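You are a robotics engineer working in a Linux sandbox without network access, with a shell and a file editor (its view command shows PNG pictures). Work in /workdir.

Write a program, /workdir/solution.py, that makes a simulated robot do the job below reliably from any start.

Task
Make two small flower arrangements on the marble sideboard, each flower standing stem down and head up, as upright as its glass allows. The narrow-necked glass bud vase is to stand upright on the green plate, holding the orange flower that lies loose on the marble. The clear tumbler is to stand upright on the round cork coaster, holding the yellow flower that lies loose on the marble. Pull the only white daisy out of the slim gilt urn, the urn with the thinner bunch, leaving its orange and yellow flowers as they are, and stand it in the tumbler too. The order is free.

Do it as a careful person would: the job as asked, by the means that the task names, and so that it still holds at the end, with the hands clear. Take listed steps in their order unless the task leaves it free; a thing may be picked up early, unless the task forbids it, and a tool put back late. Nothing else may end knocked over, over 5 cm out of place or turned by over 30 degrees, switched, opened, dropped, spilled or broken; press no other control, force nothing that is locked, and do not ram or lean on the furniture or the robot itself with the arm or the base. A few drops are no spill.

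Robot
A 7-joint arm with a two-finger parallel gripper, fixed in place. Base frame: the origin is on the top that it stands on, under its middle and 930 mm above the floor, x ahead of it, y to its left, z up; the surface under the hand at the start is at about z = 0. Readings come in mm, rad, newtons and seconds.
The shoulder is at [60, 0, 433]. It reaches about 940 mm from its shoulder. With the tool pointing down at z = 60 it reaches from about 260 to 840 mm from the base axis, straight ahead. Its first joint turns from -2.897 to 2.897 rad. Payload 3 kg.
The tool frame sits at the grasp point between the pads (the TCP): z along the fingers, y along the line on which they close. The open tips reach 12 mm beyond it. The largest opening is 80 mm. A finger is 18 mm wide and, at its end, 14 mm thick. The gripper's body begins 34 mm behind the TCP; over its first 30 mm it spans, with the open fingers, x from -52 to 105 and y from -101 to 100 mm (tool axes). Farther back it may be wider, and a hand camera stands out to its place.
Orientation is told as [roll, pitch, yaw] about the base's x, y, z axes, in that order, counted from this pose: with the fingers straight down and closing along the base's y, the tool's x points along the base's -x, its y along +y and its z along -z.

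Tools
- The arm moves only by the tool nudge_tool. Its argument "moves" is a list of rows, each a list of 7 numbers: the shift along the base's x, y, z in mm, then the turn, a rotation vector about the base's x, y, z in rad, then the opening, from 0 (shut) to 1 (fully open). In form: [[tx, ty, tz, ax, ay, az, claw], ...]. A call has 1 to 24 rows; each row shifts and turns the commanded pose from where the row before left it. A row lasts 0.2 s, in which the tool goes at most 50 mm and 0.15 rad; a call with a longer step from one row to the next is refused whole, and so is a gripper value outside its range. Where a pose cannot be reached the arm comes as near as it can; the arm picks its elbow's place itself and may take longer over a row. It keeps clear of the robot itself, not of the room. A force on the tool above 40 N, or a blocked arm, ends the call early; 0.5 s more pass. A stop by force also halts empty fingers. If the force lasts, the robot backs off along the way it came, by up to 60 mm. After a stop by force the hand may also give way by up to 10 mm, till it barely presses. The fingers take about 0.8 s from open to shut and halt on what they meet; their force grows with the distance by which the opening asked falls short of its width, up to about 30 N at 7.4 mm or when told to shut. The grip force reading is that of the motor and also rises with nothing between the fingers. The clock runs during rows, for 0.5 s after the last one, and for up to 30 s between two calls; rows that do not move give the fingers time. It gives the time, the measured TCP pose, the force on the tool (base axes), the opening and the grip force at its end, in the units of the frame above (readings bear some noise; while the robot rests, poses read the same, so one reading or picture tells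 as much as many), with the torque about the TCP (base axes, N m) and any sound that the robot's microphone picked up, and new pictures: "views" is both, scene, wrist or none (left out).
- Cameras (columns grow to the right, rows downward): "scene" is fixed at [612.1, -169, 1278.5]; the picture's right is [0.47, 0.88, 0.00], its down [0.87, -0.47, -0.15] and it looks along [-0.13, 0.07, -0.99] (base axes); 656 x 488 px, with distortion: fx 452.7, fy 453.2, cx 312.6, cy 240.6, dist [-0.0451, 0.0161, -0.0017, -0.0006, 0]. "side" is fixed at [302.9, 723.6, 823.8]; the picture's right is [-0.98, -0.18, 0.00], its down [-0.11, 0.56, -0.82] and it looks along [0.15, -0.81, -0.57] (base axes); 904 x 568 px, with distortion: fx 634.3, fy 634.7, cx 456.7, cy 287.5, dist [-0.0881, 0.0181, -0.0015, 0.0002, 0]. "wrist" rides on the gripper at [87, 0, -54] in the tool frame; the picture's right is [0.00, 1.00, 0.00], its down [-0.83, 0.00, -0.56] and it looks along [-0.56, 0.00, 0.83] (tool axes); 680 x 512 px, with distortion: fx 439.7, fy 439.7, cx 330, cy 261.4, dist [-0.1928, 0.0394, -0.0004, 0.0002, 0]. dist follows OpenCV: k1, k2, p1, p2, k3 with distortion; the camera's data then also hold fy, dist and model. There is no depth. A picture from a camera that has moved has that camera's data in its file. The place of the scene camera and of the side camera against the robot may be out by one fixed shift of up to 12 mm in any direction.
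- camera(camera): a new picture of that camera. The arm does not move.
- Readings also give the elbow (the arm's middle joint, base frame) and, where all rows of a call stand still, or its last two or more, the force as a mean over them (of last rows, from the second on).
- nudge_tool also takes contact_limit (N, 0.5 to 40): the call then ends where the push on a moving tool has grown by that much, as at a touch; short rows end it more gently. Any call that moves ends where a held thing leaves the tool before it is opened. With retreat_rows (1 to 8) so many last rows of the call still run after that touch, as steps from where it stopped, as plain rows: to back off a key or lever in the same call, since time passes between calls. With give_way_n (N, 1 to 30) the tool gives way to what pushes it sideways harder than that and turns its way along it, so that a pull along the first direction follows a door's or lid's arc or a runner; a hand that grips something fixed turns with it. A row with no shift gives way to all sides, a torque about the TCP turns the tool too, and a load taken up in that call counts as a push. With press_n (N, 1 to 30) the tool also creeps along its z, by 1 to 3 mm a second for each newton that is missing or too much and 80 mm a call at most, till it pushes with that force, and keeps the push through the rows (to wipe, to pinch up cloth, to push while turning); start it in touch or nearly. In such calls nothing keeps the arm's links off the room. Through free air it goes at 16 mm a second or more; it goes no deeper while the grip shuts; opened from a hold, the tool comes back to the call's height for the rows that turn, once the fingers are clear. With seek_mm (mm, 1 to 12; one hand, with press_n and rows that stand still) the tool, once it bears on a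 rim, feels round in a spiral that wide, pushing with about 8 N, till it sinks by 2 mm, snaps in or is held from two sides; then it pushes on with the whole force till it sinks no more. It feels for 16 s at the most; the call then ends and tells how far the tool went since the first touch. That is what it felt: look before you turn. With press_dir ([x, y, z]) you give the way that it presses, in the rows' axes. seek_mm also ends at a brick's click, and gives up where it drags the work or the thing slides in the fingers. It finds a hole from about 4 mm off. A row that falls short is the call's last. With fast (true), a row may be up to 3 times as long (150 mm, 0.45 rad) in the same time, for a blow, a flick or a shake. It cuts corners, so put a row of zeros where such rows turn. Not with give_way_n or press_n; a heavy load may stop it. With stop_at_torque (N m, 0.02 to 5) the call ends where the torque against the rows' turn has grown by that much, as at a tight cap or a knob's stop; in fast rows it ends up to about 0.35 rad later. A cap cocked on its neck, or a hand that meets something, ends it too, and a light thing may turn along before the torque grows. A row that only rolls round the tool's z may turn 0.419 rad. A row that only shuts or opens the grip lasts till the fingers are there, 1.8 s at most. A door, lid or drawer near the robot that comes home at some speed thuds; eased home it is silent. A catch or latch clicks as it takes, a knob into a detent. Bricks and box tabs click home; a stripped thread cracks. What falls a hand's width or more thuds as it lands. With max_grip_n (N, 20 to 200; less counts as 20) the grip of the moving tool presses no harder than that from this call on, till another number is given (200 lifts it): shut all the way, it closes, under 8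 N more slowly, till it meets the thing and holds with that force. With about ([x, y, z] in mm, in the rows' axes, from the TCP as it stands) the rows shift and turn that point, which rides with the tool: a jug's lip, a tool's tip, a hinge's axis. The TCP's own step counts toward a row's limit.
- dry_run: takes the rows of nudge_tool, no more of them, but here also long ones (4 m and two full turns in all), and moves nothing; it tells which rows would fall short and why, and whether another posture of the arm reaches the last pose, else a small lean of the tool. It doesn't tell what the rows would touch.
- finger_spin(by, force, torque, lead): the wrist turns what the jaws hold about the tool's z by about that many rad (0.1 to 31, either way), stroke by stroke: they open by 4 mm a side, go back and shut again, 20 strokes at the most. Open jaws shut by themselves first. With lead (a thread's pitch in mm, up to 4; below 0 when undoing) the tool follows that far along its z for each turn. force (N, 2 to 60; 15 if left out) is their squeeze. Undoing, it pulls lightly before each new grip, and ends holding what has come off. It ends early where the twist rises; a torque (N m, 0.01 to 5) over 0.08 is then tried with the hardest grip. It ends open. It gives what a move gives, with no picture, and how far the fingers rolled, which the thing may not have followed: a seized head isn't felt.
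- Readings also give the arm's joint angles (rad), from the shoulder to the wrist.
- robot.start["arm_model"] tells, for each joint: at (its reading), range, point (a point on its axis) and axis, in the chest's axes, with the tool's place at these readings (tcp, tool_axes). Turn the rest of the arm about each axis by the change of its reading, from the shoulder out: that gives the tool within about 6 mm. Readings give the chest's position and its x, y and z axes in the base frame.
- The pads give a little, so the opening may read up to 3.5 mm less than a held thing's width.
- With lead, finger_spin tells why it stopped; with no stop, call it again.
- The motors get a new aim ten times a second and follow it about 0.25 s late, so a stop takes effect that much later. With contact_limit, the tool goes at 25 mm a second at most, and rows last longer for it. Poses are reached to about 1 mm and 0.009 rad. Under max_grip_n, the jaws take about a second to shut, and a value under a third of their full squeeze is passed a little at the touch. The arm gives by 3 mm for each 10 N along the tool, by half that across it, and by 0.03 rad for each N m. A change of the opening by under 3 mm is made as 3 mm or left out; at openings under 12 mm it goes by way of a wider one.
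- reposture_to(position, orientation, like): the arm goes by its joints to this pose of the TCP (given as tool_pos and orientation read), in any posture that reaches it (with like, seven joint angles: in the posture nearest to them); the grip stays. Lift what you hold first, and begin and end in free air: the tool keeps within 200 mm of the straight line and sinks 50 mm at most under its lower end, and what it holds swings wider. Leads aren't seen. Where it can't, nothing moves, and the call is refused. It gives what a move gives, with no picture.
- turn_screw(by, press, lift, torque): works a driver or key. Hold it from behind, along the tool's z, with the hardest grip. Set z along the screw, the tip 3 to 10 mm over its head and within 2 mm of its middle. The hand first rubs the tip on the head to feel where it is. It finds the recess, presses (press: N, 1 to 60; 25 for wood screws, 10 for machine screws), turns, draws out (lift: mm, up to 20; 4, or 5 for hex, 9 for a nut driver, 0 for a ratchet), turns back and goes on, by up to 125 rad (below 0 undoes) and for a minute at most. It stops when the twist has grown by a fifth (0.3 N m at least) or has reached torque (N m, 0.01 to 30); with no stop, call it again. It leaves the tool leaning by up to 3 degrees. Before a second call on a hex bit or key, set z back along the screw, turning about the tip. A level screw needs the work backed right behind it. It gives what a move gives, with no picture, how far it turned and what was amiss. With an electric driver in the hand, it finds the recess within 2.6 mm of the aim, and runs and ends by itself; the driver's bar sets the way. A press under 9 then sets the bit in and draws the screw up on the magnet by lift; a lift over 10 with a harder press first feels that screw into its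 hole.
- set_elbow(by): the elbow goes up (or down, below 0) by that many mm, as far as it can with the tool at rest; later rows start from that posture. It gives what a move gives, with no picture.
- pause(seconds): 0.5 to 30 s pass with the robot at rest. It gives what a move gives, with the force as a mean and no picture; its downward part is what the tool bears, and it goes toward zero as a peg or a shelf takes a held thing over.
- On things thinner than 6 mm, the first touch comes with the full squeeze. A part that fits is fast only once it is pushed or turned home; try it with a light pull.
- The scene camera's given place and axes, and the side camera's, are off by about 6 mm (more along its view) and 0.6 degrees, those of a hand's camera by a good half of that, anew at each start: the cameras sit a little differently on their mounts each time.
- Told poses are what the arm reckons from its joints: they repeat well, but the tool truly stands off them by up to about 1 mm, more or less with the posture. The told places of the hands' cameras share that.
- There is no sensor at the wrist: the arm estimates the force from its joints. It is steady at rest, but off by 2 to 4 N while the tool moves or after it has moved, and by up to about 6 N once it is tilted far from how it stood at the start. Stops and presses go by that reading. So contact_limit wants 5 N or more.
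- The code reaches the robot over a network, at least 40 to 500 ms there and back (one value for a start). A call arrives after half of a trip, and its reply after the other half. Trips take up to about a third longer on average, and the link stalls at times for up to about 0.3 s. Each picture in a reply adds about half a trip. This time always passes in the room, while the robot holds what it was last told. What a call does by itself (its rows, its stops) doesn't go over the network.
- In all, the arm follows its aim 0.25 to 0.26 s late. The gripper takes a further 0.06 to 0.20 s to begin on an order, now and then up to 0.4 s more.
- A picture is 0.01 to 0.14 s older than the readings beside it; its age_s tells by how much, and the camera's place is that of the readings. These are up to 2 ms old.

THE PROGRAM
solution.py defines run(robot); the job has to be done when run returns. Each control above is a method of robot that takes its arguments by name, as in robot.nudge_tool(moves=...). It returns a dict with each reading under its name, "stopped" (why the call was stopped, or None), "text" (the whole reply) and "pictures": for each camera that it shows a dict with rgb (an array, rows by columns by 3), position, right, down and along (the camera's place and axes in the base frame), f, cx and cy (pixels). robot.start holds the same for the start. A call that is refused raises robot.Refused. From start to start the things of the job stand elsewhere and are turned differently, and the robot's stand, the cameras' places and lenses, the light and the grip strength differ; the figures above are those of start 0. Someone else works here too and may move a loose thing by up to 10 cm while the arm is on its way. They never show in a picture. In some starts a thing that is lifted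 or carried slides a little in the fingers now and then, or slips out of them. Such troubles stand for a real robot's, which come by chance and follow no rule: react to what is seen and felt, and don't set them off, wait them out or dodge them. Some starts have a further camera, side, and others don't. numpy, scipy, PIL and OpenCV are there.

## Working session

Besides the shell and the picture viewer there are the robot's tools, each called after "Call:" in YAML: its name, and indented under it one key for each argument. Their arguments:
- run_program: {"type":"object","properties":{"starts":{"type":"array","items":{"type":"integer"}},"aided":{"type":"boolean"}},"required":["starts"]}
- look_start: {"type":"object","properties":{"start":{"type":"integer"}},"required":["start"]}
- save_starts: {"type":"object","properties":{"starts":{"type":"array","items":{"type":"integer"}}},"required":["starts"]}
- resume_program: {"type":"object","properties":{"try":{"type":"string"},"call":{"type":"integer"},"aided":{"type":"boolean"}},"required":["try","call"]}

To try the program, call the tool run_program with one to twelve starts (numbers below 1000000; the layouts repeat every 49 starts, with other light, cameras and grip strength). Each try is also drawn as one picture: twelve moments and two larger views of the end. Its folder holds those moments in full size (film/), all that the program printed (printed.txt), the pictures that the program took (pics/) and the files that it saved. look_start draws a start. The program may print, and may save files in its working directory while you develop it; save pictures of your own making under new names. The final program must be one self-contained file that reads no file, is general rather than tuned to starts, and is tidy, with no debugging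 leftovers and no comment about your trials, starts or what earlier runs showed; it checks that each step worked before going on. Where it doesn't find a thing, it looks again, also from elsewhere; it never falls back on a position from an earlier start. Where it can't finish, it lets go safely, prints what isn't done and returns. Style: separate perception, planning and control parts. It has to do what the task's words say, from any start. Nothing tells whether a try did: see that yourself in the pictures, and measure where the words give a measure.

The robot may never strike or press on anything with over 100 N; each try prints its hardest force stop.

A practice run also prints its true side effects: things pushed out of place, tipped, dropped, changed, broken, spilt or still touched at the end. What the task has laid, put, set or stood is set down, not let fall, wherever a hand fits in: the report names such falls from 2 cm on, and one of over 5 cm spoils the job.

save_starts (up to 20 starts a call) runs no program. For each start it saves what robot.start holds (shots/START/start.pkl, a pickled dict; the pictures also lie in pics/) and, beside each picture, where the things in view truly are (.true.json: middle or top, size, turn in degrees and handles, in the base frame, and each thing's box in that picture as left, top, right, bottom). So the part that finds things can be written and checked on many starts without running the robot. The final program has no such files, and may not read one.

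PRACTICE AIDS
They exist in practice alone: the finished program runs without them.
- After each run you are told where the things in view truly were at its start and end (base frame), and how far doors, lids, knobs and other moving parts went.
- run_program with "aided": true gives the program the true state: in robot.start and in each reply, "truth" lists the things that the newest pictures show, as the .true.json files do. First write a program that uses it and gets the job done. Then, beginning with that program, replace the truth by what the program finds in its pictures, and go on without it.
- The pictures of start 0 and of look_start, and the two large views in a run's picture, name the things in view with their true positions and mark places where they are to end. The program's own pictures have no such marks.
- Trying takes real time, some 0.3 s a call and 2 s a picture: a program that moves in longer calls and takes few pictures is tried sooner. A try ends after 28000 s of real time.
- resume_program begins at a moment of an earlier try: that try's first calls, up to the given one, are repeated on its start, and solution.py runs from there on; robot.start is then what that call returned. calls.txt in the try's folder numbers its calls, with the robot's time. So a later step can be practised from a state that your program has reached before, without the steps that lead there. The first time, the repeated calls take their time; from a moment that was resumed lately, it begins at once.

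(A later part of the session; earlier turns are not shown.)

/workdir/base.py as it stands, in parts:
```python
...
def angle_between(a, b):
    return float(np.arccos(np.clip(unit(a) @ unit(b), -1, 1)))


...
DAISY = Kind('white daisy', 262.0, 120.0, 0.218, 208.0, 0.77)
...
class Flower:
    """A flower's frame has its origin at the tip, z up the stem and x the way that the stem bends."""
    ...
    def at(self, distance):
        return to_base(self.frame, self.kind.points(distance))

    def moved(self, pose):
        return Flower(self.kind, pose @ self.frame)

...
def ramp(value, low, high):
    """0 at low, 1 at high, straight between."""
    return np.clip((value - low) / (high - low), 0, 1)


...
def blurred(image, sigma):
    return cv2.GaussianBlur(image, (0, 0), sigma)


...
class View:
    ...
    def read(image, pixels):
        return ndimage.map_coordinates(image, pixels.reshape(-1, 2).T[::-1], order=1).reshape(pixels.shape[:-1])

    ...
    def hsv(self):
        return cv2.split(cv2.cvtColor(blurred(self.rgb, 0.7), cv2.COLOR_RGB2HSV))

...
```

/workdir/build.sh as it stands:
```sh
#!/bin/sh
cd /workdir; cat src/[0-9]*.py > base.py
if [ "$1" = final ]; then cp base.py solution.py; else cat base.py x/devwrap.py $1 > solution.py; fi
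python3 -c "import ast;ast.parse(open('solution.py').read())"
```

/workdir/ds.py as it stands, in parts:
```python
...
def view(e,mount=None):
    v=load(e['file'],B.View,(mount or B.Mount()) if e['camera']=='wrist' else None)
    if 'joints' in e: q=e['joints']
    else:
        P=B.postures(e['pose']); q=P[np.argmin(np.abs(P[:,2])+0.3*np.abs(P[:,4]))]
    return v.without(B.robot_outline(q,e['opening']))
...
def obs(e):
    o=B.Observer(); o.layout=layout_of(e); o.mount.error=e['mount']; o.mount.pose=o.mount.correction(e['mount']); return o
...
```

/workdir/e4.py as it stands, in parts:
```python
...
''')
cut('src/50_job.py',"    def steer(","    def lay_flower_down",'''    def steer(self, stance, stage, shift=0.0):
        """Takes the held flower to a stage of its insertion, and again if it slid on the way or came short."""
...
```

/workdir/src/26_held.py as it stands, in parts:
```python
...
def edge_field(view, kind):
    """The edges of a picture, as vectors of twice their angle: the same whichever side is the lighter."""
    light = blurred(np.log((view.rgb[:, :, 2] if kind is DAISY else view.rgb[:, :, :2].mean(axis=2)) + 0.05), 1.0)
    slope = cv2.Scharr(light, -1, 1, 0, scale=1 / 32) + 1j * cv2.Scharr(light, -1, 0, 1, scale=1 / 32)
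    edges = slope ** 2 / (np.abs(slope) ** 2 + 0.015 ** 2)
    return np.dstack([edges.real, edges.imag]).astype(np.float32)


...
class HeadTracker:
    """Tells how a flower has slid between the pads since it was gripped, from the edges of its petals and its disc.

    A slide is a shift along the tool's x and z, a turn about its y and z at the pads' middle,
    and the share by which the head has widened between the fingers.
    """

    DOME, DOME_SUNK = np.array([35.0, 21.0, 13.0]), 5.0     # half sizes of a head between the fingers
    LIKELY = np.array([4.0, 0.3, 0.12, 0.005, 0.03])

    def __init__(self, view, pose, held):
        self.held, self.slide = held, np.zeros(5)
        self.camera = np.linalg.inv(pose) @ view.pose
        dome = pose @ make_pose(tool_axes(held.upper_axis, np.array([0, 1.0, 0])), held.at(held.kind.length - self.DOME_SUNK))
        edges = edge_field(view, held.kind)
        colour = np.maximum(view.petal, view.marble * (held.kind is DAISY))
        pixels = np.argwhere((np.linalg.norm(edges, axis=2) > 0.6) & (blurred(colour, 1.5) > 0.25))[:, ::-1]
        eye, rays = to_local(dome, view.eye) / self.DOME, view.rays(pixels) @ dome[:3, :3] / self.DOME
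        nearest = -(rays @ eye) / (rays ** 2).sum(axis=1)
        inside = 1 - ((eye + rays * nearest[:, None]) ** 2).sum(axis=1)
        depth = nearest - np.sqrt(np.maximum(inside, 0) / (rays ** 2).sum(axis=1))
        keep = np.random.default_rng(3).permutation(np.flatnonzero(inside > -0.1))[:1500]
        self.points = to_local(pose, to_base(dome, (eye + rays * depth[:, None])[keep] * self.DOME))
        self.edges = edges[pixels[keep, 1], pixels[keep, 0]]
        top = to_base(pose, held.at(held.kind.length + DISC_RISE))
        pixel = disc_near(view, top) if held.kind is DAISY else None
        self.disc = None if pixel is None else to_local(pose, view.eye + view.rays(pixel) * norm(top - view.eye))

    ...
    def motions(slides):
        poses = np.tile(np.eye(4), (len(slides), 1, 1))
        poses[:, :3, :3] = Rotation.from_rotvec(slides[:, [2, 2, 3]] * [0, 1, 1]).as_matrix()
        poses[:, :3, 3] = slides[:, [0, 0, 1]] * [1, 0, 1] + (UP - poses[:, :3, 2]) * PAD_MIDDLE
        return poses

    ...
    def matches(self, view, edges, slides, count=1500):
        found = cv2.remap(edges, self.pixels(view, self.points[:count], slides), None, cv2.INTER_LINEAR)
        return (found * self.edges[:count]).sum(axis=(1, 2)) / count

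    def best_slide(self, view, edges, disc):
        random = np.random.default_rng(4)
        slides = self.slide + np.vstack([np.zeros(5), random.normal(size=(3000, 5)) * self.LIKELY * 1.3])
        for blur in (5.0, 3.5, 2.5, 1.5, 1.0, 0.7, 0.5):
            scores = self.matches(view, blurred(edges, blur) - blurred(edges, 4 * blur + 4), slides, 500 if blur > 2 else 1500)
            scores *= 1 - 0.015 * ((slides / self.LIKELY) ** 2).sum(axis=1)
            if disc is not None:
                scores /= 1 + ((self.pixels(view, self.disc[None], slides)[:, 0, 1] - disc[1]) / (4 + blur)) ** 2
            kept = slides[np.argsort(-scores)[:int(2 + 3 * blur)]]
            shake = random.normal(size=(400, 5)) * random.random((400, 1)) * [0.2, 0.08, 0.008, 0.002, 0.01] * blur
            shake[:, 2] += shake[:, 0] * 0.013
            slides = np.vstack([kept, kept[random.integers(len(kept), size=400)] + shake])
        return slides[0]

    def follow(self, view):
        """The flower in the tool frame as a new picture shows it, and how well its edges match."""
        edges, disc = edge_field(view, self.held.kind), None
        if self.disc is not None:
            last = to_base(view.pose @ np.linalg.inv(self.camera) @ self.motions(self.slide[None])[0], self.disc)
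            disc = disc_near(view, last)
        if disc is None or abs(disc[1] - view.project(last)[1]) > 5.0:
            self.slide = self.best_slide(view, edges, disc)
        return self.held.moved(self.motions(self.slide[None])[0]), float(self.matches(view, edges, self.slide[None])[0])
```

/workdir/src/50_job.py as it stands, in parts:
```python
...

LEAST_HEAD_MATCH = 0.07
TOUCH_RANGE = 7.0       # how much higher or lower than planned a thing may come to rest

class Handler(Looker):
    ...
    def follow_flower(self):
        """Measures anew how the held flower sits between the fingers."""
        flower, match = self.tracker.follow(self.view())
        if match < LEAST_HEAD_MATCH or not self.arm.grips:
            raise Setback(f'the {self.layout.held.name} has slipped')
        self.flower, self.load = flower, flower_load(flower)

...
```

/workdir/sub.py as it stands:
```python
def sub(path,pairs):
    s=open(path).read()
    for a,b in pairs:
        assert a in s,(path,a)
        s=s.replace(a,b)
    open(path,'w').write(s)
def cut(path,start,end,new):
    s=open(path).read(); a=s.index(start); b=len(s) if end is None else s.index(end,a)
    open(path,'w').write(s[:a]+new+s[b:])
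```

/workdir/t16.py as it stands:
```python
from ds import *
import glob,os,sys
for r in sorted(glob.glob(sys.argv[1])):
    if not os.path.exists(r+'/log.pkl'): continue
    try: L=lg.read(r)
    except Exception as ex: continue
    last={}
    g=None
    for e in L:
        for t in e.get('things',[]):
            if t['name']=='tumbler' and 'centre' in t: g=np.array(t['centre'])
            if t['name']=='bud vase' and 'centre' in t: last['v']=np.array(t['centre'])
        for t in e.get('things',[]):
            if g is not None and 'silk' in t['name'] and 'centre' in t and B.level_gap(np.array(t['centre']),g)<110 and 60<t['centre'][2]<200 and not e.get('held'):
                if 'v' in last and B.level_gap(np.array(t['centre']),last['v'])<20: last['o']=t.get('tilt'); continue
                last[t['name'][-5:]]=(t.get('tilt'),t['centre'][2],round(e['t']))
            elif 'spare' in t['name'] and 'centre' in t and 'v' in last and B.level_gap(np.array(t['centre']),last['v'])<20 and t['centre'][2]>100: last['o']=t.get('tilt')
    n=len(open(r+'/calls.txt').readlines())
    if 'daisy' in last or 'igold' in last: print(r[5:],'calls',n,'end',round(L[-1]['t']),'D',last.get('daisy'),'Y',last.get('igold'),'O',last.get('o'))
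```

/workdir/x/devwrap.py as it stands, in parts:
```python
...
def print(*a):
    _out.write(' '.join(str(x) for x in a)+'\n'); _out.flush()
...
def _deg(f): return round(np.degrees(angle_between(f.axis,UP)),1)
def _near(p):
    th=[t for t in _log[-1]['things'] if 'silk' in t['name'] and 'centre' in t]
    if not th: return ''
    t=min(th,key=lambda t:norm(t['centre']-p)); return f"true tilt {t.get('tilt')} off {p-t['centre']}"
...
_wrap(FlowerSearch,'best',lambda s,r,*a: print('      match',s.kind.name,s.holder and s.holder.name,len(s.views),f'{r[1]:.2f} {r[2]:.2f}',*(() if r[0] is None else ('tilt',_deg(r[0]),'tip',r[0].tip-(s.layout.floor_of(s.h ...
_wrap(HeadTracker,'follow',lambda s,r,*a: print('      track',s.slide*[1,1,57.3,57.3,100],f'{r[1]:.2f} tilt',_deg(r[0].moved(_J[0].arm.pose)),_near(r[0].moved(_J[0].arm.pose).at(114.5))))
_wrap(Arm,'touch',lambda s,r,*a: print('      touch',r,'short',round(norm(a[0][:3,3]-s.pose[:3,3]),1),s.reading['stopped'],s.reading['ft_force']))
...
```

View /tmp/a.png

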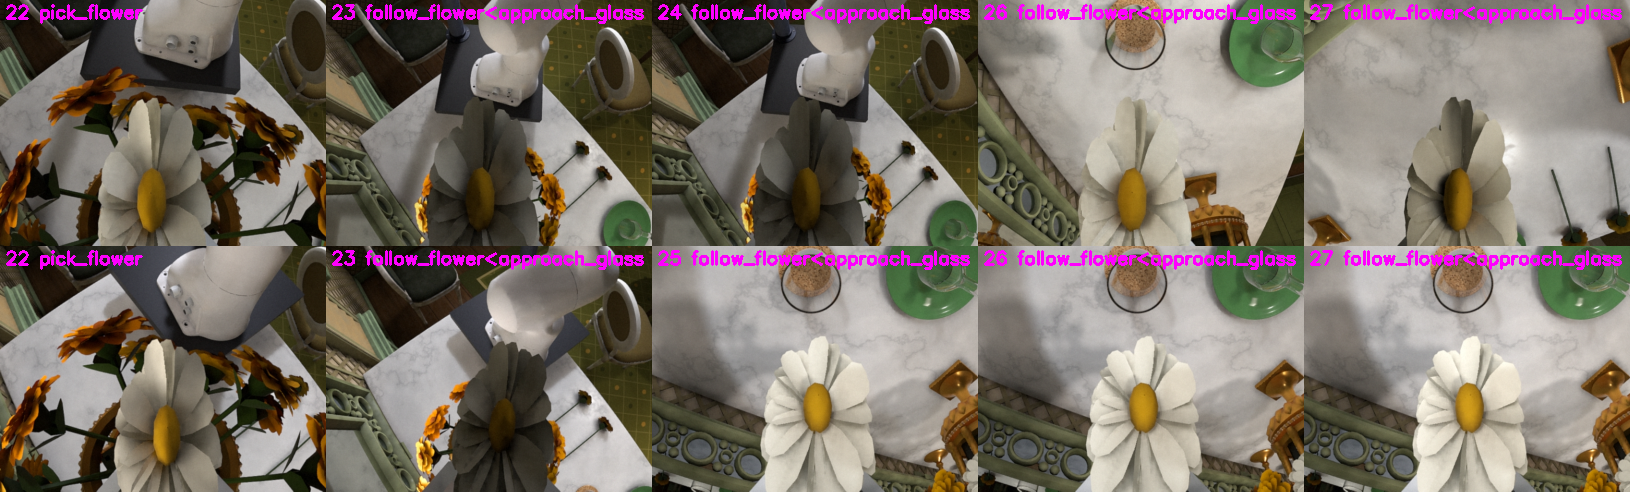

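```bash
cd /workdir && cat > t23.py <<'E'
from ds import *
import sys
E=[]
for r in sorted(glob.glob('runs/02[4-7]_start*')+glob.glob('runs/03[145]_start*')):
    try: log=lg.read(r)
    except Exception as x: continue
    ks=[k for k,e in enumerate(log) if e['held']=='white daisy']
    if not ks: continue
    k0=ks[0]; seq=[]
    for k in ks[1:9]:
        if log[k]['flower'] is None or (seq and k-seq[-1]>1): break
        seq.append(k)
    if not seq: continue
    m=obs(log[k0]).mount
    T=B.HeadTracker(view(log[k0],m),log[k0]['pose'],B.Flower(B.DAISY,log[seq[0]]['flower'])); out=[]
    for k in seq:
        e=log[k]
        if 'follow' not in e['label']: continue
        f,q=T.follow(view(e,m)); t=[t for t in e['things'] if t['name']=='silk daisy']
        err=np.degrees(B.angle_between(f.moved(e['pose']).axis,B.UP))-t[0]['tilt']; E.append(err)
        out.append(f'{T.slide[0]:.0f},{T.slide[2]*57.3:.0f}({err:.0f}|{q:.2f})')
    if abs(T.slide[2])>0.02 or len(sys.argv)>1 or abs(err)>1.6: print(r[5:],len(T.points),' '.join(out))
E=np.array(E); print(len(E),'rms',np.sqrt((E**2).mean()).round(2),'>2.5:',(abs(E)>2.5).sum())
E
python3 t23.py; python3 - <<'E'
from sub import *
sub('src/26_held.py',[("colour = np.maximum(view.petal, view.marble * (held.kind is DAISY))","colour = np.maximum(view.petal, ramp(view.hsv[1], 0.45, 0.3) * (held.kind is DAISY))"),
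("(found * self.edges[:count]).sum(axis=(1, 2)) / count","(found * self.edges[:count]).sum(axis=2).mean(axis=1)")])
E
./build.sh; python3 t23.py
```

```text
024_start1 1500 0,0(0|0.32) 1,-8(1|0.21) 1,-8(-1|0.20) 1,-8(-1|0.17) 1,-8(-1|0.19) 1,-8(-1|0.18) 1,-8(-1|0.19)
027_start7 1500 0,0(-1|0.12) -1,-3(1|0.15) -1,-3(-1|0.10) -1,-3(-2|0.12) -1,-3(-1|0.11) -1,-3(-1|0.12) -1,-3(-1|0.11)
027_start8 1500 0,0(-0|0.22) -1,-4(0|0.16) -1,-7(0|0.11) -1,-7(0|0.10) -1,-7(1|0.10) -1,-7(1|0.10) -1,-7(0|0.10)
027_start9 1500 0,0(-0|0.23) -1,-2(1|0.18) -1,-2(-1|0.14) -1,-2(-0|0.14) -1,-2(-0|0.15) -1,-2(-0|0.15) -1,-2(-0|0.14)
031_start14 1500 3,-4(-2|0.13) -0,-11(0|0.09) 1,-12(1|0.07) 1,-12(-2|0.04) 1,-12(-2|0.04)
031_start9 1500 0,0(0|0.09) 0,0(-1|0.10) 0,0(0|0.08) -7,-4(-9|0.11) -7,-8(-6|0.11) -7,-8(-6|0.08) -7,-8(-6|0.08)
034_start22 1500 0,0(-0|0.14) -1,-9(1|0.12) -1,-9(2|0.11) -1,-11(3|0.15) -1,-11(3|0.13) -1,-13(3|0.15) -1,-15(3|0.14)
034_start34 1500 0,0(0|0.20) -1,-6(2|0.25) -1,-6(2|0.27) -1,-6(1|0.28) -1,-6(1|0.27) -1,-7(2|0.27)
034_start7 1500 0,0(-0|0.13) -3,-5(2|0.13) -3,-5(2|0.10) -3,-5(2|0.11) -3,-5(2|0.09) -3,-5(2|0.11)
035_start1 1500 0,0(-1|0.22) 1,-4(1|0.25) 2,-8(2|0.21) 2,-8(2|0.21) 2,-8(2|0.20) 2,-8(2|0.19) 2,-8(2|0.21)
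035_start11 1500 0,0(-0|0.07) 0,0(0|0.09) -0,-7(3|0.13) -0,-7(3|0.14) -0,-7(2|0.14) -1,-8(2|0.15) -1,-10(2|0.13)
035_start12 1500 -4,-6(-2|0.09) -5,-15(2|0.04) -5,-15(2|0.03) -5,-15(2|0.04)
035_start2 1500 0,0(0|0.17) 1,-2(-0|0.14) -1,-6(2|0.15) -1,-6(1|0.14) -1,-6(1|0.14) -1,-6(1|0.14) 2,-5(-1|0.15)
035_start6 1500 0,0(-0|0.29) 0,-1(-0|0.24) 0,-1(-1|0.25) 0,-1(-1|0.23) 0,-1(-1|0.24) 0,-1(-0|0.24)
035_start9 1500 0,0(-0|0.22) -3,-6(1|0.15) -3,-6(-0|0.14) -3,-6(-0|0.14) -3,-6(1|0.13) -3,-6(-0|0.12)
245 rms 1.28 >2.5: 10
024_start1 1500 0,0(0|0.34) 1,-8(1|0.20) 1,-8(-1|0.15) 1,-8(-2|0.16) 1,-8(-1|0.17) 1,-8(-1|0.16) 1,-8(-1|0.15)
027_start8 1500 0,0(-0|0.23) -2,-5(1|0.18) -6,-12(-5|0.11) -6,-12(-5|0.10) -6,-12(-4|0.11) -6,-12(-4|0.11) -6,-12(-5|0.12)
027_start9 1500 0,0(-0|0.26) -1,-2(1|0.19) -1,-2(-1|0.16) -1,-2(-1|0.17) -1,-2(-1|0.17) -1,-2(-1|0.16) -1,-2(-1|0.17)
031_start14 1500 -7,-12(6|0.14) -0,-13(2|0.08) -0,-13(2|0.07) -0,-13(-0|0.03) -0,-13(-0|0.03)
031_start9 1500 0,0(0|0.09) 0,0(-1|0.12) 0,0(0|0.11) -8,-5(-10|0.08) -1,-2(-0|0.10) -1,-2(-1|0.09) -1,-2(-1|0.09)
034_start22 1500 0,0(-0|0.18) -1,-9(2|0.15) -1,-9(3|0.11) -0,-11(3|0.15) -0,-11(3|0.15) -1,-13(3|0.14) -1,-15(2|0.13)
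034_start34 1500 0,0(0|0.22) -2,-7(3|0.23) -2,-7(3|0.21) -2,-7(2|0.22) -2,-7(2|0.23) -1,-8(2|0.23)
034_start7 1500 0,0(-0|0.12) -2,-5(1|0.14) -2,-5(1|0.11) -2,-5(1|0.10) -2,-5(2|0.11) -2,-5(2|0.11)
035_start1 1500 0,0(-1|0.24) 1,-4(1|0.25) 1,-8(2|0.22) 1,-8(2|0.22) 1,-8(2|0.20) 1,-8(2|0.22) 1,-8(2|0.22)
035_start11 1500 0,0(-0|0.09) 0,0(0|0.11) 0,-6(2|0.13) 0,-6(2|0.11) 0,-6(1|0.12) 1,-7(2|0.13) 1,-7(0|0.11)
035_start12 1500 -5,-8(-1|0.07) 5,-5(-8|0.05) 1,-6(-7|0.07) -4,-13(0|0.07)
035_start2 1500 0,0(0|0.16) -1,-3(1|0.15) -3,-8(4|0.15) -3,-8(3|0.15) -3,-8(4|0.15) -3,-8(4|0.14) -3,-9(3|0.15)
035_start9 1500 0,0(-0|0.22) -3,-6(1|0.15) -3,-6(0|0.14) -3,-6(0|0.15) -3,-6(1|0.14) -3,-6(0|0.15)
245 rms 1.57 >2.5: 20
```

```bash
cd /workdir && python3 - <<'E'
from sub import *
sub('src/26_held.py',[("colour = np.maximum(view.petal, ramp(view.hsv[1], 0.45, 0.3) * (held.kind is DAISY))","colour = np.maximum(view.petal, view.marble * (held.kind is DAISY))")])
E
./build.sh; cat > t24.py <<'E'
from ds import *
import sys
D=[]
for r in sorted(glob.glob('runs/02[4-7]_start*')+glob.glob('runs/03[145]_start*')):
    try: log=lg.read(r)
    except Exception as x: continue
    ks=[k for k,e in enumerate(log) if e['held']=='white daisy']
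    if not ks: continue
    k0=ks[0]; seq=[]
    for k in ks[1:7]:
        if log[k]['flower'] is None or (seq and k-seq[-1]>1): break
        seq.append(k)
    if not seq: continue
    f=B.Flower(B.DAISY,log[seq[0]]['flower']); e=log[seq[-1]]; t=[t for t in e['things'] if t['name']=='silk daisy']
    if abs(np.degrees(B.angle_between(f.moved(e['pose']).axis,B.UP))-t[0]['tilt'])<1.5: continue
    m=obs(log[k0]).mount
    D.append((r,view(log[k0],m),log[k0]['pose'],f,[(log[k],view(log[k],m)) for k in seq if 'follow' in log[k]['label']]))
def test(name):
    E=[];M=[]
    for r,v0,pose,f0,seq in D:
        T=B.HeadTracker(v0,pose,f0)
        for e,v in seq:
            old=T.slide.copy(); f,q=T.follow(v); t=[t for t in e['things'] if t['name']=='silk daisy']
            if (old!=T.slide).any(): E.append(np.degrees(B.angle_between(f.moved(e['pose']).axis,B.UP))-t[0]['tilt']); M.append(q)
    E=np.array(E); print(name,len(E),'rms',np.sqrt((E**2).mean()).round(2),'mean',E.mean().round(2),'>2.5:',(abs(E)>2.5).sum(),'max',abs(E).max().round(1),'m',np.round(np.percentile(M,[0,50]),2).tolist(),flush=True)
def edge_of(sig,eps):
    def f(view,kind):
        light=B.blurred(np.log(view.rgb[:,:,2]+0.05),sig)
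        slope=cv2.Scharr(light,-1,1,0,scale=1/32)+1j*cv2.Scharr(light,-1,0,1,scale=1/32)
        e=slope**2/(np.abs(slope)**2+eps**2); return np.dstack([e.real,e.imag]).astype(np.float32)
    return f
for sig,eps in ((1.0,0.015),(1.6,0.01),(1.6,0.02),(2.2,0.008)):
  B.edge_field=edge_of(sig,eps)
  for lx in (4.0,2.0,1.0):
    B.HeadTracker.LIKELY=np.array([lx,0.3,0.12,0.005,0.03]); test(f'{sig} {eps} {lx}')
E
python3 t24.py
```

```text
1.0 0.015 4.0 21 rms 2.78 mean 0.07 >2.5: 4 max 8.9 m [0.04, 0.13]
1.0 0.015 2.0 20 rms 2.02 mean 0.3 >2.5: 3 max 6.1 m [0.04, 0.14]
1.0 0.015 1.0 20 rms 1.91 mean 0.32 >2.5: 4 max 5.1 m [0.03, 0.14]
1.6 0.01 4.0 21 rms 3.23 mean -0.21 >2.5: 6 max 9.9 m [0.06, 0.18]
1.6 0.01 2.0 21 rms 2.88 mean -0.14 >2.5: 7 max 8.3 m [0.05, 0.18]
1.6 0.01 1.0 21 rms 2.62 mean 0.3 >2.5: 6 max 6.6 m [0.05, 0.18]
1.6 0.02 4.0 22 rms 6.5 mean -2.1 >2.5: 7 max 15.5 m [0.07, 0.15]
1.6 0.02 2.0 20 rms 2.3 mean 0.3 >2.5: 3 max 5.4 m [0.06, 0.16]
1.6 0.02 1.0 20 rms 2.22 mean 0.31 >2.5: 3 max 5.3 m [0.07, 0.16]
2.2 0.008 4.0 22 rms 6.07 mean -1.23 >2.5: 11 max 13.2 m [0.04, 0.2]
2.2 0.008 2.0 23 rms 4.07 mean -0.52 >2.5: 9 max 12.7 m [0.05, 0.2]
2.2 0.008 1.0 22 rms 3.56 mean -0.67 >2.5: 6 max 12.8 m [0.05, 0.2]
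```

```bash
cd /workdir && python3 - <<'E'
from sub import *
sub('src/26_held.py',[('''    LIKELY = np.array([4.0, 0.3, 0.12, 0.005, 0.03])

    def __init__(self, view, pose, held):
        self.held, self.slide = held, np.zeros(5)
''','''    LEAST_MATCH = 0.07

    def __init__(self, view, pose, held):
        self.held, self.slide = held, np.zeros(5)
        self.likely = np.array([1.6 if held.kind is DAISY else 4.0, 0.3, 0.12, 0.005, 0.03])
'''),("* self.LIKELY * 1.3","* self.likely * 1.3"),("slides / self.LIKELY","slides / self.likely"),
('''"""The flower in the tool frame as a new picture shows it, and how well its edges match."""''','''"""The flower in the tool frame as a new picture shows it, if it does."""'''),
('''        return self.held.moved(self.motions(self.slide[None])[0]), float(self.matches(view, edges, self.slide[None])[0])
''','''        if disc is None and self.matches(view, edges, self.slide[None])[0] < self.LEAST_MATCH:
            return None
        return self.held.moved(self.motions(self.slide[None])[0])
''')])
sub('src/50_job.py',[('''LEAST_HEAD_MATCH = 0.07
''',''),('''        flower, match = self.tracker.follow(self.view())
        if match < LEAST_HEAD_MATCH or not self.arm.grips:
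''','''        flower = self.tracker.follow(self.view())
        if flower is None or not self.arm.grips:
''')])
sub('x/devwrap.py',[('''print('      track',s.slide*[1,1,57.3,57.3,100],f'{r[1]:.2f} tilt',_deg(r[0].moved(_J[0].arm.pose)),_near(r[0].moved(_J[0].arm.pose).at(114.5))))''',
'''print('      track',s.slide*[1,1,57.3,57.3,100],f'{s.matches(a[0],edge_field(a[0],s.held.kind),s.slide[None])[0]:.2f} tilt',r and _deg(r.moved(_J[0].arm.pose)),r and _near(r.moved(_J[0].arm.pose).at(114.5))))''')])
E
./build.sh; cat > sumr.sh <<'E'
#!/bin/sh
# summary of one run number
python3 t16.py "runs/$1_*" | awk '{print $1,$5,"D"$7$8,"Y"$11$12,"O",$15}' | tr '\n' ';'; echo
grep -H "Setback\|Not done\|Trace" runs/$1_*/dev.txt | sed 's/runs.//; s/.dev.txt//' | cut -c1-150 | uniq -c
grep -H CHANGED runs/$1_*/dev.txt | python3 -c "
import sys,re,numpy as np
for l in sys.stdin:
    n=[float(x) for x in re.findall(r'-?\d+\.?\d*',l.split('CHANGED')[1])]
    a,b=np.array(n[:3]),np.array(n[3:6]); d=np.hypot(*(a-b)[:2])
    if d>7: print(l[5:17],l.split('CHANGED')[1].strip(),round(d),'reach',round(np.hypot(b[0]-60,b[1])))
"
E
chmod +x sumr.sh; ./sumr.sh 035
```

```text
035_start1 363 D(39,104.0, Y(3,132.0, O 2;035_start11 363 D(40,103.0, Y(3,132.0, O 1;035_start12 422 D(39,103.0, Y(3,132.0, O 2;035_start13 354 D(39,104.0, Y(3,132.0, O 2;035_start15 374 D(39,104.0, Y(3,132.0, O 2;035_start16 352 D(40,103.0, Y(3,133.0, O 2;035_start2 401 D(39,103.0, Y(3,133.0, O 1;035_start3 389 D(39,104.0, Y(3,132.0, O 2;035_start5 517 D(39,104.0, Y(3,133.0, O 2;035_start6 377 D(39,104.0, Y(3,132.0, O 3;035_start8 469 D(40,103.0, Y(3,132.0, O 2;035_start9 409 D(39,104.0, Y(3,132.0, O 2;
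      3 035_start12:Setback: the white daisy has slipped.
      1 035_start13:Setback: the tumbler has moved.
      1 035_start16:Setback: the tumbler has moved.
      3 035_start5:Setback: the white daisy has slipped.
      1 035_start8:Setback: the tumbler has moved.
035_start13/ tumbler [ 810. -225.   46.] -> [ 781. -138.   46.] 0 92 reach 734
035_start16/ tumbler [ 638. -635.   46.] -> [ 668. -593.   46.] 0 52 reach 849
035_start8/d tumbler [ 891. -203.   46.] -> [ 843. -171.   46.] 0 58 reach 801
```

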